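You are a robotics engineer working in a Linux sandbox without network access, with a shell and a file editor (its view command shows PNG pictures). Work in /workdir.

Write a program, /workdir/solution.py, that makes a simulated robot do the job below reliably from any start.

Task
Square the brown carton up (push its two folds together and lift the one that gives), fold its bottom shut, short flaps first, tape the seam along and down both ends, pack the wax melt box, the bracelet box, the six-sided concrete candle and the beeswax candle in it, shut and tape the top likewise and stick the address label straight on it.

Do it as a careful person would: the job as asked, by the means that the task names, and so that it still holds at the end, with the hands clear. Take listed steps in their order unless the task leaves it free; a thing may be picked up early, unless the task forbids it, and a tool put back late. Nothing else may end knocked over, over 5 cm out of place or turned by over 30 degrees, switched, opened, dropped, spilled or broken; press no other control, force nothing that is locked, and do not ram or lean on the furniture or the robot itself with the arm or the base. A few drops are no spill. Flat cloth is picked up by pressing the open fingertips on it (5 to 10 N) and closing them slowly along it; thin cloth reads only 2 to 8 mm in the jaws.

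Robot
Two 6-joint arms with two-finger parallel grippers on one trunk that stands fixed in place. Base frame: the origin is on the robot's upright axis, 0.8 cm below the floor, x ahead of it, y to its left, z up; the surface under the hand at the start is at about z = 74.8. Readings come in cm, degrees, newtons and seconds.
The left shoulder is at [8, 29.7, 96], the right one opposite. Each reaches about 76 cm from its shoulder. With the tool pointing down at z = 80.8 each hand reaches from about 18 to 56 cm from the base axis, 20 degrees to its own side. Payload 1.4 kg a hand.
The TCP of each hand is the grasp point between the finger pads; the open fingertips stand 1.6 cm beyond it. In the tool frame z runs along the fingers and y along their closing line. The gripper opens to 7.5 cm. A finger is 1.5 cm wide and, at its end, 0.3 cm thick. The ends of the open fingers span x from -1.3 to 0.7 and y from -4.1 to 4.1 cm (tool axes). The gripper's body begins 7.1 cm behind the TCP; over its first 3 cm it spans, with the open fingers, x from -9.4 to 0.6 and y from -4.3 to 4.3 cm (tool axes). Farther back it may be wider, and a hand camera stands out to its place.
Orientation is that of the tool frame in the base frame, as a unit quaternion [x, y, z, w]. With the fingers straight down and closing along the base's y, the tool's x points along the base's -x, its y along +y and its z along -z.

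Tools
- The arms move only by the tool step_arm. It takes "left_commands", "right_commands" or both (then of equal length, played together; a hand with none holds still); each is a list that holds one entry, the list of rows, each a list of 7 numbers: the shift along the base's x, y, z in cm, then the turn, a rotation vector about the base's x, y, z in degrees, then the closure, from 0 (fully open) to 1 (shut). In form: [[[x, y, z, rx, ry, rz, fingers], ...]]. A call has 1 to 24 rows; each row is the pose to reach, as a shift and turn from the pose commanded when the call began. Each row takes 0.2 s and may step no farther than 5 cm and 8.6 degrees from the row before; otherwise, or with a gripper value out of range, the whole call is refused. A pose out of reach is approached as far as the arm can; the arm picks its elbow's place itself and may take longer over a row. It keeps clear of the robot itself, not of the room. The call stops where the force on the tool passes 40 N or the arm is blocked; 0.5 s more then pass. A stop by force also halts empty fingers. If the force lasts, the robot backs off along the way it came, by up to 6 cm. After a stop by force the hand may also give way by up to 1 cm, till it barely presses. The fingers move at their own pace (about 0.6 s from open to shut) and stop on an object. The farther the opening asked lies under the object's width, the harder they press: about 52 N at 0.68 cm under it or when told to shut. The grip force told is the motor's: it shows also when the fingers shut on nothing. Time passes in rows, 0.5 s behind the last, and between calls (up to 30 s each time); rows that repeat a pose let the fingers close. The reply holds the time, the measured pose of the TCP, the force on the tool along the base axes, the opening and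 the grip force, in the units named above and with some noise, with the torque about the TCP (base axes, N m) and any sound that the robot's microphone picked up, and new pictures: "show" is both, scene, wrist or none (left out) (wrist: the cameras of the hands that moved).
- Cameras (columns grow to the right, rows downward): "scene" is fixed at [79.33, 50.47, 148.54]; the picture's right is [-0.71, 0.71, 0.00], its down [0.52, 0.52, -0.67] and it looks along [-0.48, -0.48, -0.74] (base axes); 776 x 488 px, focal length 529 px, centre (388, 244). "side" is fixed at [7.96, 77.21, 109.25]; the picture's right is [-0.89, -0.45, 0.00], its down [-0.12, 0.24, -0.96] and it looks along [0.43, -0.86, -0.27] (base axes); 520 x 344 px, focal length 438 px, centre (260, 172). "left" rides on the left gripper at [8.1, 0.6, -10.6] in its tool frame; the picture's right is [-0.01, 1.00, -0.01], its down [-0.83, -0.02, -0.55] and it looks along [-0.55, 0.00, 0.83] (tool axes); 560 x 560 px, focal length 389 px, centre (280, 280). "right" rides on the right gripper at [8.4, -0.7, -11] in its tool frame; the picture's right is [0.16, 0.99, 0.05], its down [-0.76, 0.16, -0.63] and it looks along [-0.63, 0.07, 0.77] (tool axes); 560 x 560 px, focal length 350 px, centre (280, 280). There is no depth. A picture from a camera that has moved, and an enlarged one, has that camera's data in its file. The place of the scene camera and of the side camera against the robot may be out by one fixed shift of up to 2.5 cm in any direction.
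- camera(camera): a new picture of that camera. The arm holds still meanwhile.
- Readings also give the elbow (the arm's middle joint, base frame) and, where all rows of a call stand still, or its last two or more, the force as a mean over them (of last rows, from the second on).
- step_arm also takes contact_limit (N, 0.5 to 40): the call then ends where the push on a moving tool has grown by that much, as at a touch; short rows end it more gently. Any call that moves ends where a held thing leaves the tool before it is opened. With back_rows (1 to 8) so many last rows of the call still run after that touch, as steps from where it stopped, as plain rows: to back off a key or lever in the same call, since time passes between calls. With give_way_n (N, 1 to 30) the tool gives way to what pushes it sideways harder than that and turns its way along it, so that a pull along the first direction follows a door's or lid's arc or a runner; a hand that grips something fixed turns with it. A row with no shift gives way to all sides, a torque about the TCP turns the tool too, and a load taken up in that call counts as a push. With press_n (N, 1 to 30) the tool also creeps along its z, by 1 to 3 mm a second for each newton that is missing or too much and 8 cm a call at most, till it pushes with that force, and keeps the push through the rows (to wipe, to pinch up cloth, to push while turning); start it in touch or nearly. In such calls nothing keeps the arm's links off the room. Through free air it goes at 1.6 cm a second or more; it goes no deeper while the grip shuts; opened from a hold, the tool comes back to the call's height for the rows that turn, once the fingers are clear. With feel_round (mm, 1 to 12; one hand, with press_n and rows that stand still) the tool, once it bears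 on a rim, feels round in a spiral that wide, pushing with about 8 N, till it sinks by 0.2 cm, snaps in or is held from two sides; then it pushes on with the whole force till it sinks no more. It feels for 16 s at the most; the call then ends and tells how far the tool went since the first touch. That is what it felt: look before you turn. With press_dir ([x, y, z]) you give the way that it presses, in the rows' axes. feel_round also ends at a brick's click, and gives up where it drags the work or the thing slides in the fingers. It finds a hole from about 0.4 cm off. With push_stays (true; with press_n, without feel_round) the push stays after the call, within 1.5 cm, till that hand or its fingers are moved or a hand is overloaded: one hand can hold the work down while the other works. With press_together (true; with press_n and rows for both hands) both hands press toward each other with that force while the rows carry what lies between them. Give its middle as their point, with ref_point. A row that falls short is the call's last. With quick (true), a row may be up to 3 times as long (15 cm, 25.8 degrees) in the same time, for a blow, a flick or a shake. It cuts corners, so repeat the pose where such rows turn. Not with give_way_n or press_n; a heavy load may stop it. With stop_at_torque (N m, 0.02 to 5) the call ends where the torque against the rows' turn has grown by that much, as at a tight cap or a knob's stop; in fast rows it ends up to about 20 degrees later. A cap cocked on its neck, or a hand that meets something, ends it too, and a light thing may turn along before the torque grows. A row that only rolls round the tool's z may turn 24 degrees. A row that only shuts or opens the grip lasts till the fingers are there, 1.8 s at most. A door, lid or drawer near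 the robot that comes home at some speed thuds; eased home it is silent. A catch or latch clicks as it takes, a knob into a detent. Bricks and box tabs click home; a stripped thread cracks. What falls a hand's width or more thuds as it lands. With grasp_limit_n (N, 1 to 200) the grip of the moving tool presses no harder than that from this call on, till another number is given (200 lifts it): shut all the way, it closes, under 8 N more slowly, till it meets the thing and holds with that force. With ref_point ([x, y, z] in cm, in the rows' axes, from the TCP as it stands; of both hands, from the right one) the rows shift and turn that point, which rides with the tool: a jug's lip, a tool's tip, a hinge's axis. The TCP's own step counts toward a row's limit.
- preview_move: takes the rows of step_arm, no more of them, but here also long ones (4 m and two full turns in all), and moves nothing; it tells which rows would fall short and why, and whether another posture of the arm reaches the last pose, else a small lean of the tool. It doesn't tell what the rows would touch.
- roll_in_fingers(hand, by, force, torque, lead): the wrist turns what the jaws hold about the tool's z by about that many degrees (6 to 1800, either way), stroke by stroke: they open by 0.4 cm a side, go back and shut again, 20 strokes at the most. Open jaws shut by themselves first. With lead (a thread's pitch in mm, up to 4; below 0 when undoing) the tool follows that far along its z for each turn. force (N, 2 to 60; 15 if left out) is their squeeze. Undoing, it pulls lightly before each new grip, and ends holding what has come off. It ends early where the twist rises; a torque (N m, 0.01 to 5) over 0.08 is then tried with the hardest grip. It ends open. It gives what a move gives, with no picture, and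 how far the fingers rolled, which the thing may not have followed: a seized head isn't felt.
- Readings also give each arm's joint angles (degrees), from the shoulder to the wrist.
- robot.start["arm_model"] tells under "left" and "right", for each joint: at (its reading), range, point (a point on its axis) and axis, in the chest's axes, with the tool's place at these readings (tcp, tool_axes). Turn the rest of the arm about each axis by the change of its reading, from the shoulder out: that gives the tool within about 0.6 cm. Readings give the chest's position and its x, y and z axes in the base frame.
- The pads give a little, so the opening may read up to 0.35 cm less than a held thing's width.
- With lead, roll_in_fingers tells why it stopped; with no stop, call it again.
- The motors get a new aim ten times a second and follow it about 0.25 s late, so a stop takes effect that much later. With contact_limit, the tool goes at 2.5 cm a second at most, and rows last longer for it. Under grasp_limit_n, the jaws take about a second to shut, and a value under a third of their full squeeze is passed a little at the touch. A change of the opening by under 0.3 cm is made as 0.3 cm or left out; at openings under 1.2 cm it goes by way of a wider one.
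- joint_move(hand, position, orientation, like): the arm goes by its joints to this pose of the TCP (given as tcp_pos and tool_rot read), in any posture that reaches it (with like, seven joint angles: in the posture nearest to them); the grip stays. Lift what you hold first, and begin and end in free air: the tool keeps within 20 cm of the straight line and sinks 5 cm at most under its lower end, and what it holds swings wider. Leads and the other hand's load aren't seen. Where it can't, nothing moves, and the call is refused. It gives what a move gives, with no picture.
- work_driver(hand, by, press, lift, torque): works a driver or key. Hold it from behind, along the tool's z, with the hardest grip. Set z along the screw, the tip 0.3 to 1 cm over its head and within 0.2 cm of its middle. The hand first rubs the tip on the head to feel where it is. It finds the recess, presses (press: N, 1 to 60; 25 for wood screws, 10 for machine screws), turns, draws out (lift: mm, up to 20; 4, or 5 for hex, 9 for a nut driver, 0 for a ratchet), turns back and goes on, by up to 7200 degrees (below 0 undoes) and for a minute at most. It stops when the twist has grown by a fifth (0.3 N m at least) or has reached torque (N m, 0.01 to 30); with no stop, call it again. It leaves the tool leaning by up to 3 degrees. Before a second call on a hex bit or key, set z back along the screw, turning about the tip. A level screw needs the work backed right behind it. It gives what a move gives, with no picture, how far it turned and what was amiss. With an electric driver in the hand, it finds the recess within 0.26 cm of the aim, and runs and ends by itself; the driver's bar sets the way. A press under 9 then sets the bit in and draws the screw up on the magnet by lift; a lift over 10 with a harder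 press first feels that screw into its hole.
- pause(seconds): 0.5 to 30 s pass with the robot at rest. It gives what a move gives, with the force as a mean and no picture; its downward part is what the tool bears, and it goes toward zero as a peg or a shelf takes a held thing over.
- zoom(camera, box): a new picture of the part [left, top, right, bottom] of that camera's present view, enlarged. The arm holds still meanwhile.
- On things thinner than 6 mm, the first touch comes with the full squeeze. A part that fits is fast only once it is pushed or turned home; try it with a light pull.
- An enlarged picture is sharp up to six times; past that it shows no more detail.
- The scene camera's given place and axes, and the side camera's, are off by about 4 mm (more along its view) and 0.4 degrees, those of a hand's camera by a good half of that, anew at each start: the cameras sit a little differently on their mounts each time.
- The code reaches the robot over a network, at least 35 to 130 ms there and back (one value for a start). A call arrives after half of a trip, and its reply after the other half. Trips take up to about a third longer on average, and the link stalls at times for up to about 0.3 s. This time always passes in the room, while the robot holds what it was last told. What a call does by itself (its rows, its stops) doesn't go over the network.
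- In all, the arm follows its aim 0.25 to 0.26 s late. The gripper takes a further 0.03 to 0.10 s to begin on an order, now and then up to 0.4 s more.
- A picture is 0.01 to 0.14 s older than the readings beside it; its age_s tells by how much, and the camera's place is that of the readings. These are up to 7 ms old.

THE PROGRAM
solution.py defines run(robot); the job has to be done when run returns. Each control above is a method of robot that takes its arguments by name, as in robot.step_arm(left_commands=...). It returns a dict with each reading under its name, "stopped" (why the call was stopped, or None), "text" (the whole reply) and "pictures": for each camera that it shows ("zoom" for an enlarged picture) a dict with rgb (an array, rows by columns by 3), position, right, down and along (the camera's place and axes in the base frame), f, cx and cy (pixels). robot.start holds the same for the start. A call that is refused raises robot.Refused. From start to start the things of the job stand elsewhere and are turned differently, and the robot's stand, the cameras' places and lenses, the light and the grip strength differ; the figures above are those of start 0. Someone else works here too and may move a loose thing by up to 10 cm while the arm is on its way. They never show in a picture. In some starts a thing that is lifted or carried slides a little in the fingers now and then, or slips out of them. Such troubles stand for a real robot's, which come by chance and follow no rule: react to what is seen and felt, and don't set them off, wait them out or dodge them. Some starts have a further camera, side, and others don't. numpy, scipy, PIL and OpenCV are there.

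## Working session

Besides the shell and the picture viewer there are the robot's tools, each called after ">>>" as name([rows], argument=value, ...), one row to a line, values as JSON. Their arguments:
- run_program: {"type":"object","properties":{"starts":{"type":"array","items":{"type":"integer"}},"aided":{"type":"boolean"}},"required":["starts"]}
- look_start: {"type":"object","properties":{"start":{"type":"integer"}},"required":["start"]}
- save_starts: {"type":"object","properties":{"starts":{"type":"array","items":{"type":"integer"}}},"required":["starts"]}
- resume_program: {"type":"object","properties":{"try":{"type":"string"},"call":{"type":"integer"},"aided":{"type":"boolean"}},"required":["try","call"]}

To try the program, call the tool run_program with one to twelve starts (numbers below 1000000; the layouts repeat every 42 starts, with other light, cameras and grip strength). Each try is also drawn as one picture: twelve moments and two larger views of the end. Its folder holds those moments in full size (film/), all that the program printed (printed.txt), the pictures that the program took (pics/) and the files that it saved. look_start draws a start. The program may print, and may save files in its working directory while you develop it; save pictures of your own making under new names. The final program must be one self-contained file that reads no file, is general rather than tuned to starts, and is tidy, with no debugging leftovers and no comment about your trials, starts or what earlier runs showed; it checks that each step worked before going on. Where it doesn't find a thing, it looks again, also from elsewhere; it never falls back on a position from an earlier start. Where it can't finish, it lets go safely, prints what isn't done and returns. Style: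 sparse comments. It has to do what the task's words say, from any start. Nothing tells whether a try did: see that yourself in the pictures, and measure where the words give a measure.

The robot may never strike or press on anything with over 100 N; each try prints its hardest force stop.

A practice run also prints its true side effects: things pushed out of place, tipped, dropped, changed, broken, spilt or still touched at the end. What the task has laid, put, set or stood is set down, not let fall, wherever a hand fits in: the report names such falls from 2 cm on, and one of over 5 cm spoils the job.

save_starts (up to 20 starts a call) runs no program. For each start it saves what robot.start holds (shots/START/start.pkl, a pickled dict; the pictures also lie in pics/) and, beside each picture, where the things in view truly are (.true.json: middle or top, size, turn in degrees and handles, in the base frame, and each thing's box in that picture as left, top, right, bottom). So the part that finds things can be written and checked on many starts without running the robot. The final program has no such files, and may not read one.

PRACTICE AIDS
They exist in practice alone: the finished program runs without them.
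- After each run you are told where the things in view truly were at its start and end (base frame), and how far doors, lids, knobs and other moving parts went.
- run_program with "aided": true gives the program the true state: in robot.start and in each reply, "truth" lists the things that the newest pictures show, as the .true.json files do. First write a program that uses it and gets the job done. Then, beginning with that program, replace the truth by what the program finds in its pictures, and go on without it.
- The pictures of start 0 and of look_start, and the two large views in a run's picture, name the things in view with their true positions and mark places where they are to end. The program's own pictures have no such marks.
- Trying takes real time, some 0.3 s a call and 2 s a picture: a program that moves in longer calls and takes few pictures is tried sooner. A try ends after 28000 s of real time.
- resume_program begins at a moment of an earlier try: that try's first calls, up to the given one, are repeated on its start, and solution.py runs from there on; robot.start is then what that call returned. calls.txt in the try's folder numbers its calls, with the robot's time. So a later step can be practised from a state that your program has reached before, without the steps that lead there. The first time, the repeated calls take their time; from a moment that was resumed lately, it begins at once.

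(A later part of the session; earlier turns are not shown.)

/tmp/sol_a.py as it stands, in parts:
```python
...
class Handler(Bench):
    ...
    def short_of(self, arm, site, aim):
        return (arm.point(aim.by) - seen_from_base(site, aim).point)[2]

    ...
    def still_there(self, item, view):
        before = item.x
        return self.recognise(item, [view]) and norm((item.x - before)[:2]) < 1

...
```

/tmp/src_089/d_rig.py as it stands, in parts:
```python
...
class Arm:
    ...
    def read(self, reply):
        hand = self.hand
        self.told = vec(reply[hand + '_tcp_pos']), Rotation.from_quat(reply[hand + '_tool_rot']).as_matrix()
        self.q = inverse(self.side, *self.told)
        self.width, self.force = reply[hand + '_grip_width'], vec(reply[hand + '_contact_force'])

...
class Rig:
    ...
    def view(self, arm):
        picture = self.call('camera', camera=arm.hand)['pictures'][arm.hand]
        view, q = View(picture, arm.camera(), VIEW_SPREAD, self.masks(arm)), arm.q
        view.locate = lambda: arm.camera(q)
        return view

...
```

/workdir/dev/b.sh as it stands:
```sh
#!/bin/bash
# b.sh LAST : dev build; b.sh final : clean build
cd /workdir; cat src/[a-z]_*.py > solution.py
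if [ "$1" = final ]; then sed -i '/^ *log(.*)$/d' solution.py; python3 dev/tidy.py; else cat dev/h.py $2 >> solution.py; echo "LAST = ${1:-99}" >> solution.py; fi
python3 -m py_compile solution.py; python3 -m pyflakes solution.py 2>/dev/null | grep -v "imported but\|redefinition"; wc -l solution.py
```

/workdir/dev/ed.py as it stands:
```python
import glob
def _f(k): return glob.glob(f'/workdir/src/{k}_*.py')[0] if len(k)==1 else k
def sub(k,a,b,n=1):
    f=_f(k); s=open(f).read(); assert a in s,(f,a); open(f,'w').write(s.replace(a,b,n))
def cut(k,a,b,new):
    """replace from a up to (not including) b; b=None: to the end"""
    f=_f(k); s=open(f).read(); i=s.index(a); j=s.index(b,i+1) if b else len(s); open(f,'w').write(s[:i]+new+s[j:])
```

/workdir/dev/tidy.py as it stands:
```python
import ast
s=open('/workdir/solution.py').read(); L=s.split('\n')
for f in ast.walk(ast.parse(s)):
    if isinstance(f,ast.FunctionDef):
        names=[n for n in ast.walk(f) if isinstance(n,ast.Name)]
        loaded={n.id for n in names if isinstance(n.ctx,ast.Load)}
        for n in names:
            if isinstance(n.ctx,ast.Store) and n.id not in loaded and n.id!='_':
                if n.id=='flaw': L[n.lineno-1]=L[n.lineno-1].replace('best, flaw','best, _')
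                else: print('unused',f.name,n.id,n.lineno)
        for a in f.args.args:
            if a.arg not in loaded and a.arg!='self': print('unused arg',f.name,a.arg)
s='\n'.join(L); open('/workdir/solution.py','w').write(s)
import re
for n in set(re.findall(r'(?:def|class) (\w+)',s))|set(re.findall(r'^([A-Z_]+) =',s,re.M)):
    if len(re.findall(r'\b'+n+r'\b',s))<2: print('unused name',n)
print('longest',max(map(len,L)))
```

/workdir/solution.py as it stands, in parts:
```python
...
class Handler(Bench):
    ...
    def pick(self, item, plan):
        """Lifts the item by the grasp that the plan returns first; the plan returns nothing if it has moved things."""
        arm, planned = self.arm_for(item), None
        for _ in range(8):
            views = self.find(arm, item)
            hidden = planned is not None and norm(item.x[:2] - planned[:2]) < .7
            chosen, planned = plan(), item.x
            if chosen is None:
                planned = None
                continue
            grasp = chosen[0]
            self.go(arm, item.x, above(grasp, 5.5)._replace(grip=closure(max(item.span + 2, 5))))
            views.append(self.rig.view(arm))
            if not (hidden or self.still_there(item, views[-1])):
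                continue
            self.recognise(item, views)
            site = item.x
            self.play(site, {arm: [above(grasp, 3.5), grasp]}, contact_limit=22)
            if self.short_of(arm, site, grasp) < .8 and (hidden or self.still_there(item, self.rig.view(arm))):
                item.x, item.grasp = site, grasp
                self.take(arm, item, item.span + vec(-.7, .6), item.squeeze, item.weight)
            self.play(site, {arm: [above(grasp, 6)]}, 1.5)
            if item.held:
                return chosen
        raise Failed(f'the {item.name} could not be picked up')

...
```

```bash
cd /workdir && awk '$1>=216 && $1<=240' runs/089_start118/log.txt | grep -v "look:" | tr -s ' ' | sed -E 's/ C\[.* B/ B/; s/ T[-0-9,]+//; s/ w[0-9.]+//g' | cut -c1-130 | head -24
```

```text
216 472s crease_long_flap:1768 R[43.7 2.7 96.5] F[0 0 3] m47 B91,91,-6,1 
217 474s crease_long_flap:1769 R[43.8 2.7 96.5] F[0 0 1] m47 B91,91,-6,1 
219 481s crease_long_flap:1772 R[45. 1.2 96.4] F[0 0 0] m44 B91,91,27,1 
220 482s crease_long_flap:1773 R[44.9 1.1 96.4] F[-1 -1 -4] m59 B91,91,20,1 
221 484s crease_long_flap:1774 R[ 43. -2.1 101.5] F[ 0 1 -3] m49 B91,91,20,1 
222 488s plough_right_flap:1788 L[38.6 2.9 91. ] F[0 0 4] m11 B91,91,20,1 
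223 489s plough_right_flap:1789 L[39.9 0.2 91.5] F[-4 4 1] m16 B91,91,20,1 
224 492s plough_right_flap:1790 R[ 48. -16.1 99.1] F[0 0 2] m17 B91,91,20,1 
225 494s plough_right_flap:1791 R[ 46.5 -11.6 97.7] F[ 7 -6 4] m23 B91,91,20,14 
226 499s plough_right_flap:1792 R[44.2 -9.7 93.1] F[-3 3 11] m41 B91,91,20,90 
227 500s plough_right_flap:1793 L[38.5 3.6 92.8] F[ 4 -4 -1] m10 B91,91,20,90 
228 504s plough_right_flap:1794 R[45.3 -9.7 92.7] F[ 2 -1 24] m8 B91,91,20,90 
231 507s watch 0.57 [47. -4.1 74.8 29.6 87.9 20.1 93.7 92.1 97. 0. ] ERR[-0.1 -0.3 -0. ] -0 B91,91,20,90
232 512s fold_left_flap:1829 L[40.3 5. 99.1] F[ 5 -3 1] m27 B91,91,20,90 
233 517s fold_left_flap:1831 L[46.6 -6.4 97.3] F[-4 5 5] m27 gap1.0 B91,91,60,90 
234 521s fold_left_flap:1834 L[47.1 -7.8 92.8] F[ 0 2 18] m30 gap0.9 B92,93,87,90 
235 525s fold_left_flap:1835 R[ 46.7 -14.4 102.4] F[ 9 -1 4] m2 B92,93,87,90 
236 526s fold_left_flap:1836 L[47. -7.8 92.8] F[ 1 -1 20] m27 B92,91,90,89 
239 530s watch 0.59 [47.3 -4. 74.8 29.8 87.7 93.7 4.4 50.6 93.8 0. ] ERR[ 0.2 0. -0. ] -0 B92,91,90,89
239 530s !!TROUBLE the long flaps are not shut
240 535s withdraw:2361 L[ 44.1 0.4 102.9] F[ 1 -1 -5] m22 B91,91,53,53 
```

```bash
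cd /workdir && python3 - <<'EOF'
exec(open('/workdir/dev/ed.py').read())
sub('f', """            if self.short_of(arm, site, grasp) < .8 and (hidden or self.still_there(item, self.rig.view(arm))):
""", """            deep_enough = self.short_of(arm, site, grasp) < .8 + .2 * min(self.rig.attempt, 2)
            if deep_enough and (hidden or self.still_there(item, self.rig.view(arm))):
""")
EOF
dev/b.sh
```

```text
2514 solution.py
```

>>> run_program(starts=[126,127,128,129,130,131,132,133,134,135,136,137], aided=true)

```text
start 126: the program ran to its end; ended at 1268 s after 631 calls; force stops 0; side effects: none; picture: runs/090_start126/film.png
truly, at the start (base frame, cm): brown carton middle [42.5, 2.2, 75.0], turned -105.0 degrees; wax melt box middle [27.2, 27.2, 76.1], turned -126.0 degrees; brown carton inside top [37.9, 3.4, 82.6], turned -105.0 degrees; bracelet box middle [52.2, 29.0, 76.2], turned 141.0 degrees; six-sided concrete candle middle [38.9, 31.5, 77.0], turned 159.0 degrees; beeswax candle middle [33.1, 36.9, 78.6], turned -90.0 degrees; address label middle [43.3, -48.4, 82.3], turned -105.0 degrees; brown carton back bottom flap middle [29.7, -9.9, 75.9], turned to 0.0 degrees (shut 90.0, open 0.0); brown carton right bottom flap middle [29.3, -12.9, 75.2], turned to -0.0 degrees (shut 90.0, open 0.0); brown carton back wall middle [38.6, -12.3, 75.9], turned to 178.0 degrees (shut 90.0, open 0.0); brown carton right wall middle [37.8, -15.2, 75.2], turned to 2.0 degrees (shut 90.0, open 0.0); brown carton front bottom flap middle [33.7, 4.5, 75.0], turned to 0.0 degrees (shut 90.0, open 0.0); brown carton left bottom flap middle [34.8, 7.4, 75.6], turned to 0.0 degrees (shut 90.0, open 0.0); brown carton left wall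 middle [43.3, 5.1, 75.6], turned to 2.0 degrees (shut 90.0, open 0.0); brown carton back top flap middle [47.4, -14.7, 75.9], turned to 0.0 degrees (shut 90.0, open 0.0); brown carton front top flap middle [51.3, -0.2, 75.0], turned to 0.0 degrees (shut 90.0, open 0.0)
truly, at the end (base frame, cm): brown carton middle [40.1, 9.1, 80.3], turned 42.0 degrees; wax melt box middle [50.2, 7.2, 76.8], turned -140.0 degrees; brown carton inside top [45.3, 3.4, 75.6], turned 42.0 degrees; bracelet box middle [50.3, 7.6, 79.5], turned -138.0 degrees; six-sided concrete candle middle [41.3, -2.9, 77.7], turned 133.0 degrees; beeswax candle middle [43.7, 3.9, 79.2], turned -68.0 degrees; address label middle [46.2, 0.4, 85.8], turned -47.0 degrees; red tape gun middle [39.9, -32.4, 77.7], turned 29.0 degrees; label feeder middle [45.8, -49.1, 78.5], turned -105.0 degrees; brown carton front top flap middle [42.7, 6.3, 85.6], turned to 90.2 degrees (shut 90.0, open 0.0); brown carton right top flap middle [50.4, 8.1, 85.2], turned to 89.9 degrees (shut 90.0, open 0.0)
truly, parts that move: brown carton back bottom flap turns from 90 (shut) to 0 (open) degrees: 0 at the start, -11.4 to 90.7 on the way, 90 at the end; brown carton right bottom flap turns from 90 (shut) to 0 (open) degrees: -0 at the start, -0 to 148.6 on the way, 89.7 at the end; brown carton back wall turns from 90 (shut) to 0 (open) degrees: 178 at the start, 45 to 178 on the way, 90.2 at the end; brown carton right wall turns from 90 (shut) to 0 (open) degrees: 2 at the start, 2 to 135 on the way, 89.8 at the end; brown carton front bottom flap turns from 90 (shut) to 0 (open) degrees: 0 at the start, 0 to 90.7 on the way, 90 at the end; brown carton left bottom flap turns from 90 (shut) to 0 (open) degrees: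 0 at the start, 0 to 150.3 on the way, 89.7 at the end; brown carton left wall turns from 90 (shut) to 0 (open) degrees: 2 at the start, 2 to 135 on the way, 89.8 at the end; brown carton back top flap turns from 90 (shut) to 0 (open) degrees: 0 at the start, -0.7 to 90.3 on the way, 90.3 at the end
cpu 102 s, 347 MB

start 127: the program ran to its end; ended at 1275 s after 614 calls; force stops 1, the hardest at 40 N; side effects: none; picture: runs/090_start127/film.png
truly, at the start (base frame, cm): brown carton middle [39.3, 11.7, 73.7], turned -92.0 degrees; wax melt box middle [46.1, 38.5, 74.8], turned -168.0 degrees; brown carton inside top [34.6, 11.9, 81.4], turned -92.0 degrees; bracelet box middle [60.2, 24.2, 75.0], turned -57.0 degrees; six-sided concrete candle middle [31.4, 34.4, 75.5], turned -82.0 degrees; beeswax candle middle [35.9, 46.3, 77.1], turned -26.0 degrees; address label middle [39.1, -45.5, 81.0], turned -99.0 degrees; brown carton back bottom flap middle [29.5, -2.9, 74.6], turned to 0.0 degrees (shut 90.0, open 0.0); brown carton back wall middle [38.6, -3.3, 74.6], turned to 178.0 degrees (shut 90.0, open 0.0); brown carton front bottom flap middle [30.2, 12.0, 73.7], turned to 0.0 degrees (shut 90.0, open 0.0); brown carton left bottom flap middle [30.7, 15.0, 74.3], turned to 0.0 degrees (shut 90.0, open 0.0); brown carton left wall middle [39.4, 14.7, 74.3], turned to 2.0 degrees (shut 90.0, open 0.0); brown carton back top flap middle [47.8, -3.7, 74.6], turned to 0.0 degrees (shut 90.0, open 0.0); brown carton front top flap middle [48.4, 11.3, 73.7], turned to 0.0 degrees (shut 90.0, open 0.0); brown carton left top flap middle [48.1, 14.3, 74.3], turned to 0.0 degrees (shut 90.0, open 0.0); red tape gun middle [34.0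, -28.3, 76.4], turned 31.0 degrees
truly, at the end (base frame, cm): brown carton middle [43.5, 4.9, 79.0], turned 35.0 degrees; wax melt box middle [52.8, 2.0, 75.5], turned 36.0 degrees; brown carton inside top [47.9, -1.4, 74.3], turned 35.0 degrees; bracelet box middle [52.6, 2.1, 78.3], turned 34.0 degrees; six-sided concrete candle middle [42.8, -7.3, 76.3], turned 5.0 degrees; beeswax candle middle [46.2, -0.7, 77.6], turned 2.0 degrees; address label middle [48.5, -4.7, 84.5], turned -53.0 degrees; label feeder middle [41.7, -46.0, 77.3], turned -99.0 degrees; red tape gun middle [33.5, -28.6, 76.4], turned 32.0 degrees; brown carton left wall middle [39.2, -7.6, 79.0], turned to 89.7 degrees (shut 90.0, open 0.0); brown carton left top flap middle [42.3, -5.3, 83.9], turned to 89.9 degrees (shut 90.0, open 0.0)
truly, parts that move: brown carton back bottom flap turns from 90 (shut) to 0 (open) degrees: 0 at the start, -12.3 to 90.9 on the way, 90 at the end; brown carton back wall turns from 90 (shut) to 0 (open) degrees: 178 at the start, 45 to 178 on the way, 90.3 at the end; brown carton front bottom flap turns from 90 (shut) to 0 (open) degrees: 0 at the start, 0 to 90.8 on the way, 90 at the end; brown carton left bottom flap turns from 90 (shut) to 0 (open) degrees: 0 at the start, 0 to 150.9 on the way, 89.7 at the end; brown carton left wall turns from 90 (shut) to 0 (open) degrees: 2 at the start, 2 to 135 on the way, 89.7 at the end; brown carton back top flap turns from 90 (shut) to 0 (open) degrees: 0 at the start, -0.2 to 90.3 on the way, 90.2 at the end; brown carton front top flap turns from 90 (shut) to 0 (open) degrees: 0 at the start, -0.9 to 90.3 on the way, 90.2 at the end; brown carton left top flap turns from 90 (shut) to 0 (open) degrees: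 0 at the start, -115.1 to 101.2 on the way, 89.9 at the end
cpu 136 s, 347 MB

start 128: the program ran to its end; ended at 1297 s after 636 calls; force stops 0; side effects: none; picture: runs/090_start128/film.png
truly, at the start (base frame, cm): brown carton middle [47.5, 6.8, 74.3], turned -91.0 degrees; wax melt box middle [50.8, 45.7, 75.5], turned -172.0 degrees; brown carton inside top [42.8, 7.0, 82.0], turned -91.0 degrees; bracelet box middle [61.2, 30.7, 75.7], turned -45.0 degrees; six-sided concrete candle middle [49.0, 27.1, 76.3], turned 179.0 degrees; beeswax candle middle [38.6, 22.5, 78.0], turned 14.0 degrees; address label middle [51.1, -45.8, 81.6], turned -73.0 degrees; brown carton back bottom flap middle [38.0, -7.9, 75.2], turned to 0.0 degrees (shut 90.0, open 0.0); brown carton right bottom flap middle [38.3, -10.9, 74.6], turned to -0.0 degrees (shut 90.0, open 0.0); brown carton front bottom flap middle [38.4, 7.1, 74.3], turned to 0.0 degrees (shut 90.0, open 0.0); brown carton left bottom flap middle [38.8, 10.1, 75.0], turned to 0.0 degrees (shut 90.0, open 0.0); brown carton back wall middle [47.1, -8.1, 75.2], turned to 178.0 degrees (shut 90.0, open 0.0); brown carton right wall middle [47.0, -11.2, 74.6], turned to 2.0 degrees (shut 90.0, open 0.0); brown carton left wall middle [47.6, 9.8, 75.0], turned to 2.0 degrees (shut 90.0, open 0.0); brown carton back top flap middle [56.3, -8.4, 75.2], turned to 0.0 degrees (shut 90.0, open 0.0); brown carton right top flap middle [55.8, -11.4, 74.6], turned to -0.0 degrees (shut 90.0, open 0.0)
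truly, at the end (base frame, cm): brown carton middle [43.8, 5.5, 79.6], turned 34.0 degrees; wax melt box middle [53.1, 2.5, 76.2], turned 35.0 degrees; brown carton inside top [48.2, -0.8, 74.9], turned 34.0 degrees; bracelet box middle [53.2, 2.2, 79.1], turned 35.0 degrees; six-sided concrete candle middle [43.2, -6.2, 77.1], turned -176.0 degrees; beeswax candle middle [46.4, -0.2, 78.6], turned -29.0 degrees; address label middle [48.5, -4.2, 85.1], turned -55.0 degrees; label feeder middle [53.6, -45.0, 77.9], turned -73.0 degrees; brown carton left wall middle [39.3, -6.9, 79.6], turned to 90.2 degrees (shut 90.0, open 0.0); brown carton left top flap middle [42.5, -4.7, 84.5], turned to 90.0 degrees (shut 90.0, open 0.0); red tape gun middle [58.1, -27.8, 77.0], turned 14.0 degrees
truly, parts that move: brown carton back bottom flap turns from 90 (shut) to 0 (open) degrees: 0 at the start, -11.6 to 90.8 on the way, 90 at the end; brown carton right bottom flap turns from 90 (shut) to 0 (open) degrees: -0 at the start, -0 to 151.3 on the way, 89.7 at the end; brown carton front bottom flap turns from 90 (shut) to 0 (open) degrees: 0 at the start, 0 to 90.7 on the way, 90 at the end; brown carton left bottom flap turns from 90 (shut) to 0 (open) degrees: 0 at the start, 0 to 151.9 on the way, 89.7 at the end; brown carton back wall turns from 90 (shut) to 0 (open) degrees: 178 at the start, 45 to 178 on the way, 89.8 at the end; brown carton right wall turns from 90 (shut) to 0 (open) degrees: 2 at the start, 2 to 135 on the way, 90.2 at the end; brown carton left wall turns from 90 (shut) to 0 (open) degrees: 2 at the start, 2 to 135 on the way, 90.2 at the end; brown carton back top flap turns from 90 (shut) to 0 (open) degrees: 0 at the start, -0.5 to 90.3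 on the way, 90.3 at the end
cpu 106 s, 347 MB

start 129: the program ran to its end; ended at 1391 s after 709 calls; force stops 0; side effects: none; picture: runs/090_start129/film.png
truly, at the start (base frame, cm): brown carton middle [47.7, -0.6, 75.1], turned -71.0 degrees; wax melt box middle [69.7, 29.7, 76.1], turned -103.0 degrees; brown carton inside top [43.3, -2.1, 82.8], turned -71.0 degrees; bracelet box middle [57.2, 24.9, 76.3], turned -77.0 degrees; six-sided concrete candle middle [45.3, 20.7, 77.1], turned 20.0 degrees; beeswax candle middle [41.3, 43.5, 78.8], turned 4.0 degrees; address label middle [72.1, -48.9, 82.4], turned -95.0 degrees; brown carton left bottom flap middle [38.5, -0.5, 75.8], turned to 0.0 degrees (shut 90.0, open 0.0); brown carton front bottom flap middle [39.1, -3.5, 75.1], turned to 0.0 degrees (shut 90.0, open 0.0); brown carton back bottom flap middle [43.9, -17.7, 76.0], turned to 0.3 degrees (shut 90.0, open 0.0); brown carton left wall middle [46.8, 2.3, 75.8], turned to 2.0 degrees (shut 90.0, open 0.0); brown carton right bottom flap middle [45.2, -20.4, 75.3], turned to -0.0 degrees (shut 90.0, open 0.0); brown carton back wall middle [52.5, -14.8, 76.0], turned to 178.0 degrees (shut 90.0, open 0.0); brown carton left top flap middle [55.1, 5.1, 75.8], turned to 0.0 degrees (shut 90.0, open 0.0); brown carton right wall middle [53.5, -17.6, 75.3], turned to 2.0 degrees (shut 90.0, open 0.0); brown carton front top flap middle [56.4, 2.4, 75.1], turned to 0.0 degrees (shut 90.0, open 0.0)
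truly, at the end (base frame, cm): brown carton middle [43.2, 4.9, 80.4], turned 36.0 degrees; wax melt box middle [52.3, 2.4, 76.9], turned -144.0 degrees; brown carton inside top [47.7, -1.3, 75.7], turned 36.0 degrees; bracelet box middle [53.0, 2.1, 79.5], turned 36.0 degrees; six-sided concrete candle middle [43.1, -6.7, 77.8], turned 3.0 degrees; beeswax candle middle [46.7, -1.0, 79.2], turned -126.0 degrees; address label middle [48.0, -4.9, 85.9], turned -54.0 degrees; red tape gun middle [52.8, -31.3, 77.8], turned -51.0 degrees
truly, parts that move: brown carton left bottom flap turns from 90 (shut) to 0 (open) degrees: 0 at the start, 0 to 150 on the way, 89.7 at the end; brown carton front bottom flap turns from 90 (shut) to 0 (open) degrees: 0 at the start, -1.7 to 90.5 on the way, 90 at the end; brown carton back bottom flap turns from 90 (shut) to 0 (open) degrees: 0.3 at the start, -12.3 to 90.7 on the way, 90 at the end; brown carton left wall turns from 90 (shut) to 0 (open) degrees: 2 at the start, 2 to 129.8 on the way, 88.2 at the end; brown carton right bottom flap turns from 90 (shut) to 0 (open) degrees: -0 at the start, -0 to 155.8 on the way, 89.7 at the end; brown carton back wall turns from 90 (shut) to 0 (open) degrees: 178 at the start, 50.2 to 178 on the way, 91.8 at the end; brown carton left top flap turns from 90 (shut) to 0 (open) degrees: 0 at the start, -112.9 to 100.9 on the way, 90 at the end; brown carton right wall turns from 90 (shut) to 0 (open) degrees: 2 at the start, 2 to 129.8 on the way, 88.2 at the end
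cpu 108 s, 347 MB

start 130: the program ran to its end; ended at 1537 s after 739 calls; force stops 0; side effects: none; picture: runs/090_start130/film.png
truly, at the start (base frame, cm): brown carton middle [32.8, -1.1, 73.5], turned -21.0 degrees; wax melt box middle [56.0, 17.3, 74.7], turned -142.0 degrees; brown carton inside top [31.2, -5.5, 81.2], turned -21.0 degrees; bracelet box middle [40.9, 39.7, 74.9], turned 81.0 degrees; six-sided concrete candle middle [35.9, 27.2, 75.6], turned 175.0 degrees; beeswax candle middle [43.7, 21.1, 77.4], turned -52.0 degrees; address label middle [58.9, -39.5, 80.9], turned -96.0 degrees; brown carton left bottom flap middle [26.9, -8.2, 74.2], turned to 0.0 degrees (shut 90.0, open 0.0); brown carton front bottom flap middle [29.6, -9.7, 73.5], turned to 0.0 degrees (shut 90.0, open 0.0); brown carton left wall middle [30.0, -0.1, 74.2], turned to 2.0 degrees (shut 90.0, open 0.0); brown carton back bottom flap middle [43.6, -15.0, 74.4], turned to 0.0 degrees (shut 90.0, open 0.0); brown carton back wall middle [46.8, -6.5, 74.4], turned to 178.0 degrees (shut 90.0, open 0.0); brown carton right bottom flap middle [46.5, -15.7, 73.8], turned to -0.0 degrees (shut 90.0, open 0.0); brown carton left top flap middle [33.1, 8.1, 74.2], turned to 0.0 degrees (shut 90.0, open 0.0); brown carton front top flap middle [36.1, 7.4, 73.5], turned to 0.0 degrees (shut 90.0, open 0.0); red tape gun middle [39.9, -28.6, 76.2], turned -52.0 degrees
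truly, at the end (base frame, cm): brown carton middle [44.5, 4.8, 78.8], turned 35.0 degrees; wax melt box middle [53.4, 2.1, 75.4], turned -144.0 degrees; bracelet box middle [53.3, 2.1, 78.3], turned -145.0 degrees; six-sided concrete candle middle [44.1, -6.9, 76.4], turned 135.0 degrees; beeswax candle middle [46.9, -0.7, 77.9], turned 172.0 degrees; address label middle [49.6, -5.0, 84.4], turned -55.0 degrees; red tape gun middle [40.2, -28.9, 76.2], turned -51.0 degrees
truly, parts that move: brown carton left bottom flap turns from 90 (shut) to 0 (open) degrees: 0 at the start, 0 to 154.4 on the way, 89.7 at the end; brown carton front bottom flap turns from 90 (shut) to 0 (open) degrees: 0 at the start, -0.3 to 90.8 on the way, 90 at the end; brown carton left wall turns from 90 (shut) to 0 (open) degrees: 2 at the start, 2 to 133.6 on the way, 89.4 at the end; brown carton back bottom flap turns from 90 (shut) to 0 (open) degrees: 0 at the start, -12.8 to 90.9 on the way, 90 at the end; brown carton back wall turns from 90 (shut) to 0 (open) degrees: 178 at the start, 46.4 to 178 on the way, 90.6 at the end; brown carton right bottom flap turns from 90 (shut) to 0 (open) degrees: -0 at the start, -0.1 to 152.5 on the way, 89.7 at the end; brown carton left top flap turns from 90 (shut) to 0 (open) degrees: 0 at the start, -111.9 to 100.4 on the way, 90 at the end; brown carton front top flap turns from 90 (shut) to 0 (open) degrees: 0 at the start, -10.9 to 90.3 on the way, 90.2 at the end
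cpu 124 s, 347 MB

start 131: the program ran to its end; ended at 1308 s after 662 calls; force stops 0; side effects: none; picture: runs/090_start131/film.png
truly, at the start (base frame, cm): brown carton middle [37.4, 10.6, 74.8], turned -70.0 degrees; wax melt box middle [58.1, 46.6, 76.0], turned 171.0 degrees; brown carton inside top [33.0, 8.9, 82.4], turned -70.0 degrees; bracelet box middle [38.8, 35.9, 76.2], turned 9.0 degrees; six-sided concrete candle middle [35.8, 49.9, 76.9], turned -63.0 degrees; beeswax candle middle [28.9, 29.8, 78.7], turned -63.0 degrees; address label middle [57.2, -42.5, 82.1], turned -85.0 degrees; brown carton back bottom flap middle [34.0, -6.7, 75.7], turned to 0.0 degrees (shut 90.0, open 0.0); brown carton right bottom flap middle [35.4, -9.4, 75.0], turned to -0.0 degrees (shut 90.0, open 0.0); brown carton front bottom flap middle [28.8, 7.4, 74.8], turned to 0.0 degrees (shut 90.0, open 0.0); brown carton left bottom flap middle [28.1, 10.4, 75.4], turned to 0.0 degrees (shut 90.0, open 0.0); brown carton back wall middle [42.6, -3.5, 75.7], turned to 178.0 degrees (shut 90.0, open 0.0); brown carton right wall middle [43.6, -6.3, 75.0], turned to 2.0 degrees (shut 90.0, open 0.0); brown carton left wall middle [36.3, 13.4, 75.4], turned to 2.0 degrees (shut 90.0, open 0.0); brown carton back top flap middle [51.2, -0.3, 75.7], turned to 0.0 degrees (shut 90.0, open 0.0); brown carton left top flap middle [44.5, 16.4, 75.4], turned to 0.0 degrees (shut 90.0, open 0.0)
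truly, at the end (base frame, cm): brown carton middle [43.8, 7.6, 80.1], turned 41.0 degrees; wax melt box middle [53.3, 5.3, 76.7], turned 41.0 degrees; brown carton inside top [48.9, 1.8, 75.4], turned 41.0 degrees; bracelet box middle [53.3, 5.3, 79.6], turned -137.0 degrees; six-sided concrete candle middle [44.6, -3.8, 77.6], turned -110.0 degrees; beeswax candle middle [46.9, 2.4, 79.2], turned -119.0 degrees; address label middle [49.3, -1.7, 85.6], turned -49.0 degrees; red tape gun middle [47.7, -21.5, 77.5], turned 16.0 degrees; label feeder middle [59.8, -42.2, 78.3], turned -85.0 degrees
truly, parts that move: brown carton back bottom flap turns from 90 (shut) to 0 (open) degrees: 0 at the start, -12.6 to 90.8 on the way, 90 at the end; brown carton right bottom flap turns from 90 (shut) to 0 (open) degrees: -0 at the start, -0 to 153.8 on the way, 89.7 at the end; brown carton front bottom flap turns from 90 (shut) to 0 (open) degrees: 0 at the start, 0 to 90.7 on the way, 90 at the end; brown carton left bottom flap turns from 90 (shut) to 0 (open) degrees: 0 at the start, 0 to 151.2 on the way, 89.7 at the end; brown carton back wall turns from 90 (shut) to 0 (open) degrees: 178 at the start, 45 to 178 on the way, 90.7 at the end; brown carton right wall turns from 90 (shut) to 0 (open) degrees: 2 at the start, 2 to 135 on the way, 89.3 at the end; brown carton left wall turns from 90 (shut) to 0 (open) degrees: 2 at the start, 2 to 135 on the way, 89.3 at the end; brown carton back top flap turns from 90 (shut) to 0 (open) degrees: 0 at the start, -3.1 to 90.3 on the way, 90.3 at the end
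cpu 101 s, 348 MB

start 132: the program ran to its end; ended at 1285 s after 654 calls; force stops 0; side effects: none; picture: runs/090_start132/film.png
truly, at the start (base frame, cm): brown carton middle [53.4, 17.7, 74.9], turned -100.0 degrees; wax melt box middle [59.7, 49.2, 76.1], turned -142.0 degrees; brown carton inside top [48.7, 18.5, 82.5], turned -100.0 degrees; bracelet box middle [45.2, 54.6, 76.3], turned -43.0 degrees; six-sided concrete candle middle [54.9, 34.6, 76.7], turned -73.0 degrees; beeswax candle middle [36.1, 41.5, 78.2], turned -71.0 degrees; address label middle [63.5, -34.0, 82.2], turned -105.0 degrees; brown carton back bottom flap middle [41.9, 4.5, 75.8], turned to 0.0 degrees (shut 90.0, open 0.0); brown carton right bottom flap middle [41.7, 1.5, 75.1], turned to -0.0 degrees (shut 90.0, open 0.0); brown carton back wall middle [50.9, 3.0, 75.8], turned to 178.0 degrees (shut 90.0, open 0.0); brown carton right wall middle [50.3, 0.0, 75.1], turned to 2.0 degrees (shut 90.0, open 0.0); brown carton front bottom flap middle [44.4, 19.3, 74.9], turned to 0.0 degrees (shut 90.0, open 0.0); brown carton left bottom flap middle [45.3, 22.2, 75.5], turned to 0.0 degrees (shut 90.0, open 0.0); brown carton back top flap middle [59.9, 1.4, 75.8], turned to 0.0 degrees (shut 90.0, open 0.0); brown carton left wall middle [53.9, 20.7, 75.5], turned to 2.0 degrees (shut 90.0, open 0.0); red tape gun middle [55.9, -17.5, 77.6], turned 45.0 degrees
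truly, at the end (base frame, cm): brown carton middle [44.1, 5.4, 80.2], turned 35.0 degrees; wax melt box middle [53.8, 1.6, 76.8], turned 35.0 degrees; brown carton inside top [48.5, -0.9, 75.5], turned 35.0 degrees; bracelet box middle [53.6, 1.9, 79.8], turned -147.0 degrees; six-sided concrete candle middle [43.6, -6.5, 77.4], turned -113.0 degrees; beeswax candle middle [46.3, -0.7, 78.8], turned -40.0 degrees; address label middle [48.4, -4.5, 85.7], turned -55.0 degrees; brown carton left wall middle [39.8, -7.0, 80.2], turned to 89.8 degrees (shut 90.0, open 0.0); brown carton left top flap middle [42.9, -4.8, 85.1], turned to 90.0 degrees (shut 90.0, open 0.0)
truly, parts that move: brown carton back bottom flap turns from 90 (shut) to 0 (open) degrees: 0 at the start, -12.5 to 90.7 on the way, 90 at the end; brown carton right bottom flap turns from 90 (shut) to 0 (open) degrees: -0 at the start, -0 to 152 on the way, 89.7 at the end; brown carton back wall turns from 90 (shut) to 0 (open) degrees: 178 at the start, 46.5 to 178 on the way, 90.2 at the end; brown carton right wall turns from 90 (shut) to 0 (open) degrees: 2 at the start, 2 to 133.5 on the way, 89.8 at the end; brown carton front bottom flap turns from 90 (shut) to 0 (open) degrees: 0 at the start, -1.4 to 90.7 on the way, 90 at the end; brown carton left bottom flap turns from 90 (shut) to 0 (open) degrees: 0 at the start, 0 to 152.8 on the way, 89.7 at the end; brown carton back top flap turns from 90 (shut) to 0 (open) degrees: 0 at the start, -1.5 to 90.3 on the way, 90.3 at the end; brown carton left wall turns from 90 (shut) to 0 (open) degrees: 2 at the start, 2 to 133.5 on the way, 89.8 at the end
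cpu 108 s, 347 MB

start 133: the program ran to its end; ended at 1265 s after 647 calls; force stops 0; side effects: none; picture: runs/090_start133/film.png
truly, at the start (base frame, cm): brown carton middle [41.2, -6.8, 73.7], turned -97.0 degrees; wax melt box middle [49.4, 15.3, 74.8], turned -158.0 degrees; brown carton inside top [36.6, -6.2, 81.3], turned -97.0 degrees; bracelet box middle [58.8, 25.4, 75.0], turned -169.0 degrees; six-sided concrete candle middle [41.3, 35.5, 75.6], turned 102.0 degrees; beeswax candle middle [34.5, 12.2, 77.2], turned 71.0 degrees; address label middle [30.6, -59.2, 81.0], turned -122.0 degrees; brown carton front bottom flap middle [32.2, -5.7, 73.7], turned to 0.0 degrees (shut 90.0, open 0.0); brown carton left bottom flap middle [33.0, -2.8, 74.3], turned to 0.0 degrees (shut 90.0, open 0.0); brown carton back bottom flap middle [30.3, -20.6, 74.6], turned to 0.0 degrees (shut 90.0, open 0.0); brown carton left wall middle [41.6, -3.9, 74.3], turned to 2.0 degrees (shut 90.0, open 0.0); brown carton back wall middle [39.3, -21.7, 74.6], turned to 178.0 degrees (shut 90.0, open 0.0); brown carton right bottom flap middle [30.3, -23.6, 73.9], turned to -0.0 degrees (shut 90.0, open 0.0); brown carton right wall middle [39.0, -24.7, 73.9], turned to 2.0 degrees (shut 90.0, open 0.0); brown carton left top flap middle [50.3, -5.0, 74.3], turned to 0.0 degrees (shut 90.0, open 0.0); brown carton front top flap middle [50.3, -8.0, 73.7], turned to 0.0 degrees (shut 90.0, open 0.0)
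truly, at the end (base frame, cm): brown carton middle [41.9, 4.3, 79.0], turned 35.0 degrees; wax melt box middle [51.3, 1.6, 75.5], turned 35.0 degrees; brown carton inside top [46.3, -2.0, 74.3], turned 35.0 degrees; bracelet box middle [52.1, 0.7, 78.4], turned 36.0 degrees; six-sided concrete candle middle [41.4, -7.5, 76.3], turned 124.0 degrees; beeswax candle middle [44.8, -1.2, 77.7], turned 96.0 degrees; address label middle [46.9, -5.3, 84.5], turned -54.0 degrees; red tape gun middle [42.9, -40.4, 76.4], turned -14.0 degrees; label feeder middle [32.8, -60.6, 77.2], turned -122.0 degrees; brown carton left wall middle [37.7, -8.1, 79.0], turned to 88.6 degrees (shut 90.0, open 0.0); brown carton left top flap middle [40.8, -5.8, 83.9], turned to 90.0 degrees (shut 90.0, open 0.0)
truly, parts that move: brown carton front bottom flap turns from 90 (shut) to 0 (open) degrees: 0 at the start, 0 to 90.6 on the way, 90 at the end; brown carton left bottom flap turns from 90 (shut) to 0 (open) degrees: 0 at the start, 0 to 152.3 on the way, 89.7 at the end; brown carton back bottom flap turns from 90 (shut) to 0 (open) degrees: 0 at the start, -12.4 to 90.8 on the way, 90 at the end; brown carton left wall turns from 90 (shut) to 0 (open) degrees: 2 at the start, 2 to 132.7 on the way, 88.6 at the end; brown carton back wall turns from 90 (shut) to 0 (open) degrees: 178 at the start, 47.3 to 178 on the way, 91.4 at the end; brown carton right bottom flap turns from 90 (shut) to 0 (open) degrees: -0 at the start, -0 to 152.8 on the way, 89.7 at the end; brown carton right wall turns from 90 (shut) to 0 (open) degrees: 2 at the start, 2 to 132.7 on the way, 88.6 at the end; brown carton left top flap turns from 90 (shut) to 0 (open) degrees: 0 at the start, -112.2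 to 101.6 on the way, 90 at the end
cpu 108 s, 347 MB

start 134: the program ran to its end; ended at 1278 s after 606 calls; force stops 0; side effects: none; picture: runs/090_start134/film.png
truly, at the start (base frame, cm): brown carton middle [48.3, 11.8, 75.0], turned -90.0 degrees; wax melt box middle [50.5, 42.8, 76.1], turned -143.0 degrees; brown carton inside top [43.5, 11.8, 82.7], turned -90.0 degrees; bracelet box middle [42.1, 31.2, 76.3], turned 163.0 degrees; six-sided concrete candle middle [53.7, 30.2, 77.1], turned 91.0 degrees; beeswax candle middle [26.6, 33.6, 78.9], turned 109.0 degrees; address label middle [56.5, -45.3, 82.3], turned -107.0 degrees; brown carton back bottom flap middle [39.2, -3.2, 75.9], turned to 0.0 degrees (shut 90.0, open 0.0); brown carton right bottom flap middle [39.6, -6.2, 75.3], turned to -0.0 degrees (shut 90.0, open 0.0); brown carton front bottom flap middle [39.1, 11.8, 75.0], turned to 0.0 degrees (shut 90.0, open 0.0); brown carton back wall middle [48.3, -3.2, 75.9], turned to 178.0 degrees (shut 90.0, open 0.0); brown carton right wall middle [48.3, -6.2, 75.3], turned to 2.0 degrees (shut 90.0, open 0.0); brown carton left bottom flap middle [39.5, 14.8, 75.7], turned to 0.0 degrees (shut 90.0, open 0.0); brown carton left wall middle [48.2, 14.8, 75.7], turned to 2.0 degrees (shut 90.0, open 0.0); red tape gun middle [49.9, -22.7, 77.7], turned 5.0 degrees; brown carton back top flap middle [57.4, -3.2, 75.9], turned to 0.0 degrees (shut 90.0, open 0.0)
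truly, at the end (base frame, cm): brown carton middle [43.6, 5.7, 80.3], turned 35.0 degrees; wax melt box middle [53.1, 3.0, 76.8], turned 35.0 degrees; brown carton inside top [48.0, -0.6, 75.6], turned 35.0 degrees; bracelet box middle [52.9, 3.4, 79.6], turned 38.0 degrees; six-sided concrete candle middle [43.0, -5.8, 77.8], turned -175.0 degrees; beeswax candle middle [46.5, 0.2, 79.4], turned 133.0 degrees; address label middle [48.9, -3.9, 85.8], turned -55.0 degrees
truly, parts that move: brown carton back bottom flap turns from 90 (shut) to 0 (open) degrees: 0 at the start, -11.8 to 90.8 on the way, 90 at the end; brown carton right bottom flap turns from 90 (shut) to 0 (open) degrees: -0 at the start, -0 to 151.3 on the way, 89.7 at the end; brown carton front bottom flap turns from 90 (shut) to 0 (open) degrees: 0 at the start, -1 to 90.7 on the way, 90 at the end; brown carton back wall turns from 90 (shut) to 0 (open) degrees: 178 at the start, 45 to 178 on the way, 90.6 at the end; brown carton right wall turns from 90 (shut) to 0 (open) degrees: 2 at the start, 2 to 135 on the way, 89.4 at the end; brown carton left bottom flap turns from 90 (shut) to 0 (open) degrees: 0 at the start, 0 to 149.4 on the way, 89.7 at the end; brown carton left wall turns from 90 (shut) to 0 (open) degrees: 2 at the start, 2 to 135 on the way, 89.4 at the end; brown carton back top flap turns from 90 (shut) to 0 (open) degrees: 0 at the start, -2.4 to 90.3 on the way, 90.2 at the end
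cpu 100 s, 348 MB

start 135: the program ran to its end; ended at 782 s after 378 calls; force stops 0; side effects: none; picture: runs/090_start135/film.png
truly, at the start (base frame, cm): brown carton middle [43.0, 7.0, 74.9], turned -70.0 degrees; wax melt box middle [62.6, 1.9, 76.1], turned -70.0 degrees; brown carton inside top [38.5, 5.4, 82.6], turned -70.0 degrees; bracelet box middle [53.8, 33.3, 76.3], turned 1.0 degrees; six-sided concrete candle middle [37.2, 28.0, 76.9], turned -33.0 degrees; beeswax candle middle [49.3, 48.1, 78.5], turned -72.0 degrees; address label middle [59.9, -46.0, 82.2], turned -49.0 degrees; brown carton back bottom flap middle [39.5, -10.2, 75.8], turned to 0.0 degrees (shut 90.0, open 0.0); brown carton left wall middle [41.9, 9.8, 75.5], turned to 2.0 degrees (shut 90.0, open 0.0); brown carton left bottom flap middle [33.7, 6.8, 75.5], turned to 0.0 degrees (shut 90.0, open 0.0); brown carton front bottom flap middle [34.4, 3.9, 74.9], turned to 0.0 degrees (shut 90.0, open 0.0); brown carton right bottom flap middle [40.9, -12.9, 75.1], turned to -0.0 degrees (shut 90.0, open 0.0); brown carton left top flap middle [50.2, 12.8, 75.5], turned to 0.0 degrees (shut 90.0, open 0.0); brown carton back wall middle [48.1, -7.1, 75.8], turned to 178.0 degrees (shut 90.0, open 0.0); brown carton front top flap middle [51.5, 10.1, 74.9], turned to 0.0 degrees (shut 90.0, open 0.0); red tape gun middle [50.5, -25.9, 77.6], turned 37.0 degrees
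truly, at the end (base frame, cm): brown carton middle [34.1, 16.7, 84.5], turned 58.0 degrees; wax melt box middle [57.7, 40.0, 76.1], turned -60.0 degrees; brown carton inside top [39.1, 13.6, 77.7], turned 58.0 degrees; bracelet box middle [38.1, 45.7, 76.3], turned -45.0 degrees; six-sided concrete candle middle [37.2, 28.0, 76.9], turned -33.0 degrees; beeswax candle middle [49.3, 48.1, 78.5], turned -72.0 degrees; address label middle [59.9, -46.0, 82.2], turned -49.0 degrees; brown carton front top flap middle [36.5, 15.2, 93.2], turned to 1.0 degrees (shut 90.0, open 0.0); brown carton right top flap middle [49.5, 23.8, 88.6], turned to -63.3 degrees (shut 90.0, open 0.0); brown carton right wall middle [46.0, 22.0, 82.2], turned to 89.0 degrees (shut 90.0, open 0.0); brown carton front bottom flap middle [35.8, 15.6, 78.3], turned to 90.3 degrees (shut 90.0, open 0.0); brown carton right bottom flap middle [42.8, 19.5, 77.5], turned to 90.1 degrees (shut 90.0, open 0.0); red tape gun middle [44.4, -41.9, 77.6], turned 60.0 degrees; brown carton back top flap middle [48.7, 7.8, 88.7], turned to 4.2 degrees (shut 90.0, open 0.0); brown carton back bottom flap middle [42.2, 11.9, 76.0], turned to 90.3 degrees (shut 90.0, open 0.0); brown carton left bottom flap middle [35.4, 7.9, 77.5], turned to 90.0 degrees (shut 90.0, open 0.0)
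truly, parts that move: brown carton back bottom flap turns from 90 (shut) to 0 (open) degrees: 0 at the start, -11.8 to 90.7 on the way, 90.3 at the end; brown carton left wall turns from 90 (shut) to 0 (open) degrees: 2 at the start, 2 to 133 on the way, 89 at the end; brown carton left bottom flap turns from 90 (shut) to 0 (open) degrees: 0 at the start, 0 to 150.2 on the way, 90 at the end; brown carton front bottom flap turns from 90 (shut) to 0 (open) degrees: 0 at the start, -0.8 to 90.6 on the way, 90.3 at the end; brown carton right bottom flap turns from 90 (shut) to 0 (open) degrees: -0 at the start, -0 to 153.1 on the way, 90.1 at the end; brown carton left top flap turns from 90 (shut) to 0 (open) degrees: 0 at the start, -113.6 to 1.5 on the way, -66.2 at the end; brown carton back wall turns from 90 (shut) to 0 (open) degrees: 178 at the start, 47 to 178 on the way, 91 at the end; brown carton front top flap turns from 90 (shut) to 0 (open) degrees: 0 at the start, -0.7 to 4 on the way, 1 at the end
FAILED 10 pack Failed('the carton is not standing as it should')
cpu 122 s, 347 MB

start 136: the program ran to its end; ended at 1233 s after 628 calls; force stops 0; side effects: none; picture: runs/090_start136/film.png
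truly, at the start (base frame, cm): brown carton middle [34.2, 3.5, 73.4], turned -70.0 degrees; wax melt box middle [45.5, 31.8, 74.6], turned 41.0 degrees; brown carton inside top [29.7, 1.9, 81.0], turned -70.0 degrees; bracelet box middle [58.9, 37.0, 74.8], turned 144.0 degrees; six-sided concrete candle middle [26.5, 27.0, 75.4], turned 138.0 degrees; beeswax candle middle [34.6, 21.1, 77.2], turned -16.0 degrees; address label middle [43.9, -46.9, 80.7], turned -93.0 degrees; brown carton back bottom flap middle [30.7, -13.7, 74.3], turned to 0.0 degrees (shut 90.0, open 0.0); brown carton front bottom flap middle [25.6, 0.4, 73.4], turned to 0.0 degrees (shut 90.0, open 0.0); brown carton left bottom flap middle [24.9, 3.4, 74.0], turned to 0.0 degrees (shut 90.0, open 0.0); brown carton back wall middle [39.3, -10.5, 74.3], turned to 178.0 degrees (shut 90.0, open 0.0); brown carton left wall middle [33.1, 6.4, 74.0], turned to 2.0 degrees (shut 90.0, open 0.0); brown carton back top flap middle [47.9, -7.4, 74.3], turned to 0.0 degrees (shut 90.0, open 0.0); brown carton front top flap middle [42.7, 6.7, 73.4], turned to 0.0 degrees (shut 90.0, open 0.0); brown carton left top flap middle [41.4, 9.4, 74.0], turned to 0.0 degrees (shut 90.0, open 0.0); brown carton right top flap middle [48.5, -10.4, 73.6], turned to -0.0 degrees (shut 90.0, open 0.0)
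truly, at the end (base frame, cm): brown carton middle [43.0, 5.6, 78.7], turned 35.0 degrees; wax melt box middle [52.9, 2.0, 75.3], turned -143.0 degrees; bracelet box middle [52.8, 2.5, 78.2], turned -145.0 degrees; six-sided concrete candle middle [42.6, -6.1, 76.2], turned 131.0 degrees; beeswax candle middle [46.1, 0.2, 77.7], turned 11.0 degrees; address label middle [47.6, -4.2, 84.2], turned -55.0 degrees; label feeder middle [46.5, -47.1, 76.9], turned -93.0 degrees; red tape gun middle [40.6, -28.7, 76.1], turned 11.0 degrees; brown carton left wall middle [38.8, -6.7, 78.7], turned to 88.3 degrees (shut 90.0, open 0.0); brown carton left top flap middle [41.9, -4.4, 83.6], turned to 90.0 degrees (shut 90.0, open 0.0)
truly, parts that move: brown carton back bottom flap turns from 90 (shut) to 0 (open) degrees: 0 at the start, -12.8 to 90.7 on the way, 90 at the end; brown carton front bottom flap turns from 90 (shut) to 0 (open) degrees: 0 at the start, -2 to 90.5 on the way, 90 at the end; brown carton left bottom flap turns from 90 (shut) to 0 (open) degrees: 0 at the start, 0 to 150.5 on the way, 89.7 at the end; brown carton back wall turns from 90 (shut) to 0 (open) degrees: 178 at the start, 47.9 to 178 on the way, 91.7 at the end; brown carton left wall turns from 90 (shut) to 0 (open) degrees: 2 at the start, 2 to 132.1 on the way, 88.3 at the end; brown carton back top flap turns from 90 (shut) to 0 (open) degrees: 0 at the start, -1.6 to 90.3 on the way, 90.3 at the end; brown carton front top flap turns from 90 (shut) to 0 (open) degrees: 0 at the start, -2 to 90.3 on the way, 90.2 at the end; brown carton left top flap turns from 90 (shut) to 0 (open) degrees: 0 at the start, -112 to 101.6 on the way, 90 at the end
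cpu 95 s, 346 MB

start 137: the program ran to its end; ended at 1534 s after 736 calls; force stops 0; side effects: none; picture: runs/090_start137/film.png
truly, at the start (base frame, cm): brown carton middle [43.7, 5.2, 75.1], turned -80.0 degrees; wax melt box middle [50.9, 42.6, 76.2], turned 25.0 degrees; brown carton inside top [39.1, 4.3, 82.8], turned -80.0 degrees; bracelet box middle [40.1, 33.8, 76.4], turned -14.0 degrees; six-sided concrete candle middle [49.1, 29.4, 76.9], turned 143.0 degrees; beeswax candle middle [64.2, 22.1, 78.5], turned 83.0 degrees; address label middle [34.9, -45.6, 82.4], turned -101.0 degrees; brown carton back bottom flap middle [37.5, -11.2, 76.0], turned to 0.0 degrees (shut 90.0, open 0.0); brown carton front bottom flap middle [34.8, 3.5, 75.1], turned to 0.0 degrees (shut 90.0, open 0.0); brown carton left bottom flap middle [34.6, 6.6, 75.7], turned to 0.0 degrees (shut 90.0, open 0.0); brown carton left wall middle [43.2, 8.1, 75.7], turned to 2.0 degrees (shut 90.0, open 0.0); brown carton back wall middle [46.4, -9.6, 76.0], turned to 178.0 degrees (shut 90.0, open 0.0); brown carton left top flap middle [51.8, 9.7, 75.7], turned to 0.0 degrees (shut 90.0, open 0.0); red tape gun middle [43.1, -25.4, 77.8], turned -23.0 degrees; brown carton front top flap middle [52.7, 6.8, 75.1], turned to 0.0 degrees (shut 90.0, open 0.0); brown carton back top flap middle [55.4, -7.9, 76.0], turned to 0.0 degrees (shut 90.0, open 0.0)
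truly, at the end (base frame, cm): brown carton middle [45.4, 5.7, 80.4], turned 37.0 degrees; wax melt box middle [55.0, 3.0, 76.9], turned -144.0 degrees; brown carton inside top [49.9, -0.5, 75.7], turned 37.0 degrees; bracelet box middle [55.3, 3.1, 79.7], turned -143.0 degrees; six-sided concrete candle middle [45.0, -6.5, 77.6], turned 127.0 degrees; beeswax candle middle [48.0, 0.1, 79.0], turned 28.0 degrees; address label middle [50.6, -3.7, 85.9], turned -53.0 degrees; label feeder middle [37.4, -46.1, 78.7], turned -101.0 degrees; red tape gun middle [43.2, -25.6, 77.8], turned -24.0 degrees; brown carton left wall middle [41.4, -6.9, 80.4], turned to 90.0 degrees (shut 90.0, open 0.0)
truly, parts that move: brown carton back bottom flap turns from 90 (shut) to 0 (open) degrees: 0 at the start, -13 to 90.9 on the way, 90 at the end; brown carton front bottom flap turns from 90 (shut) to 0 (open) degrees: 0 at the start, 0 to 90.8 on the way, 90 at the end; brown carton left bottom flap turns from 90 (shut) to 0 (open) degrees: 0 at the start, 0 to 151.1 on the way, 89.7 at the end; brown carton left wall turns from 90 (shut) to 0 (open) degrees: 2 at the start, 2 to 135 on the way, 90 at the end; brown carton back wall turns from 90 (shut) to 0 (open) degrees: 178 at the start, 45 to 178 on the way, 90 at the end; brown carton left top flap turns from 90 (shut) to 0 (open) degrees: 0 at the start, -106.8 to 97.2 on the way, 90 at the end; brown carton front top flap turns from 90 (shut) to 0 (open) degrees: 0 at the start, -8.8 to 90.3 on the way, 90.2 at the end; brown carton back top flap turns from 90 (shut) to 0 (open) degrees: 0 at the start, -6.7 to 90.3 on the way, 90.3 at the end
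cpu 115 s, 348 MB
```

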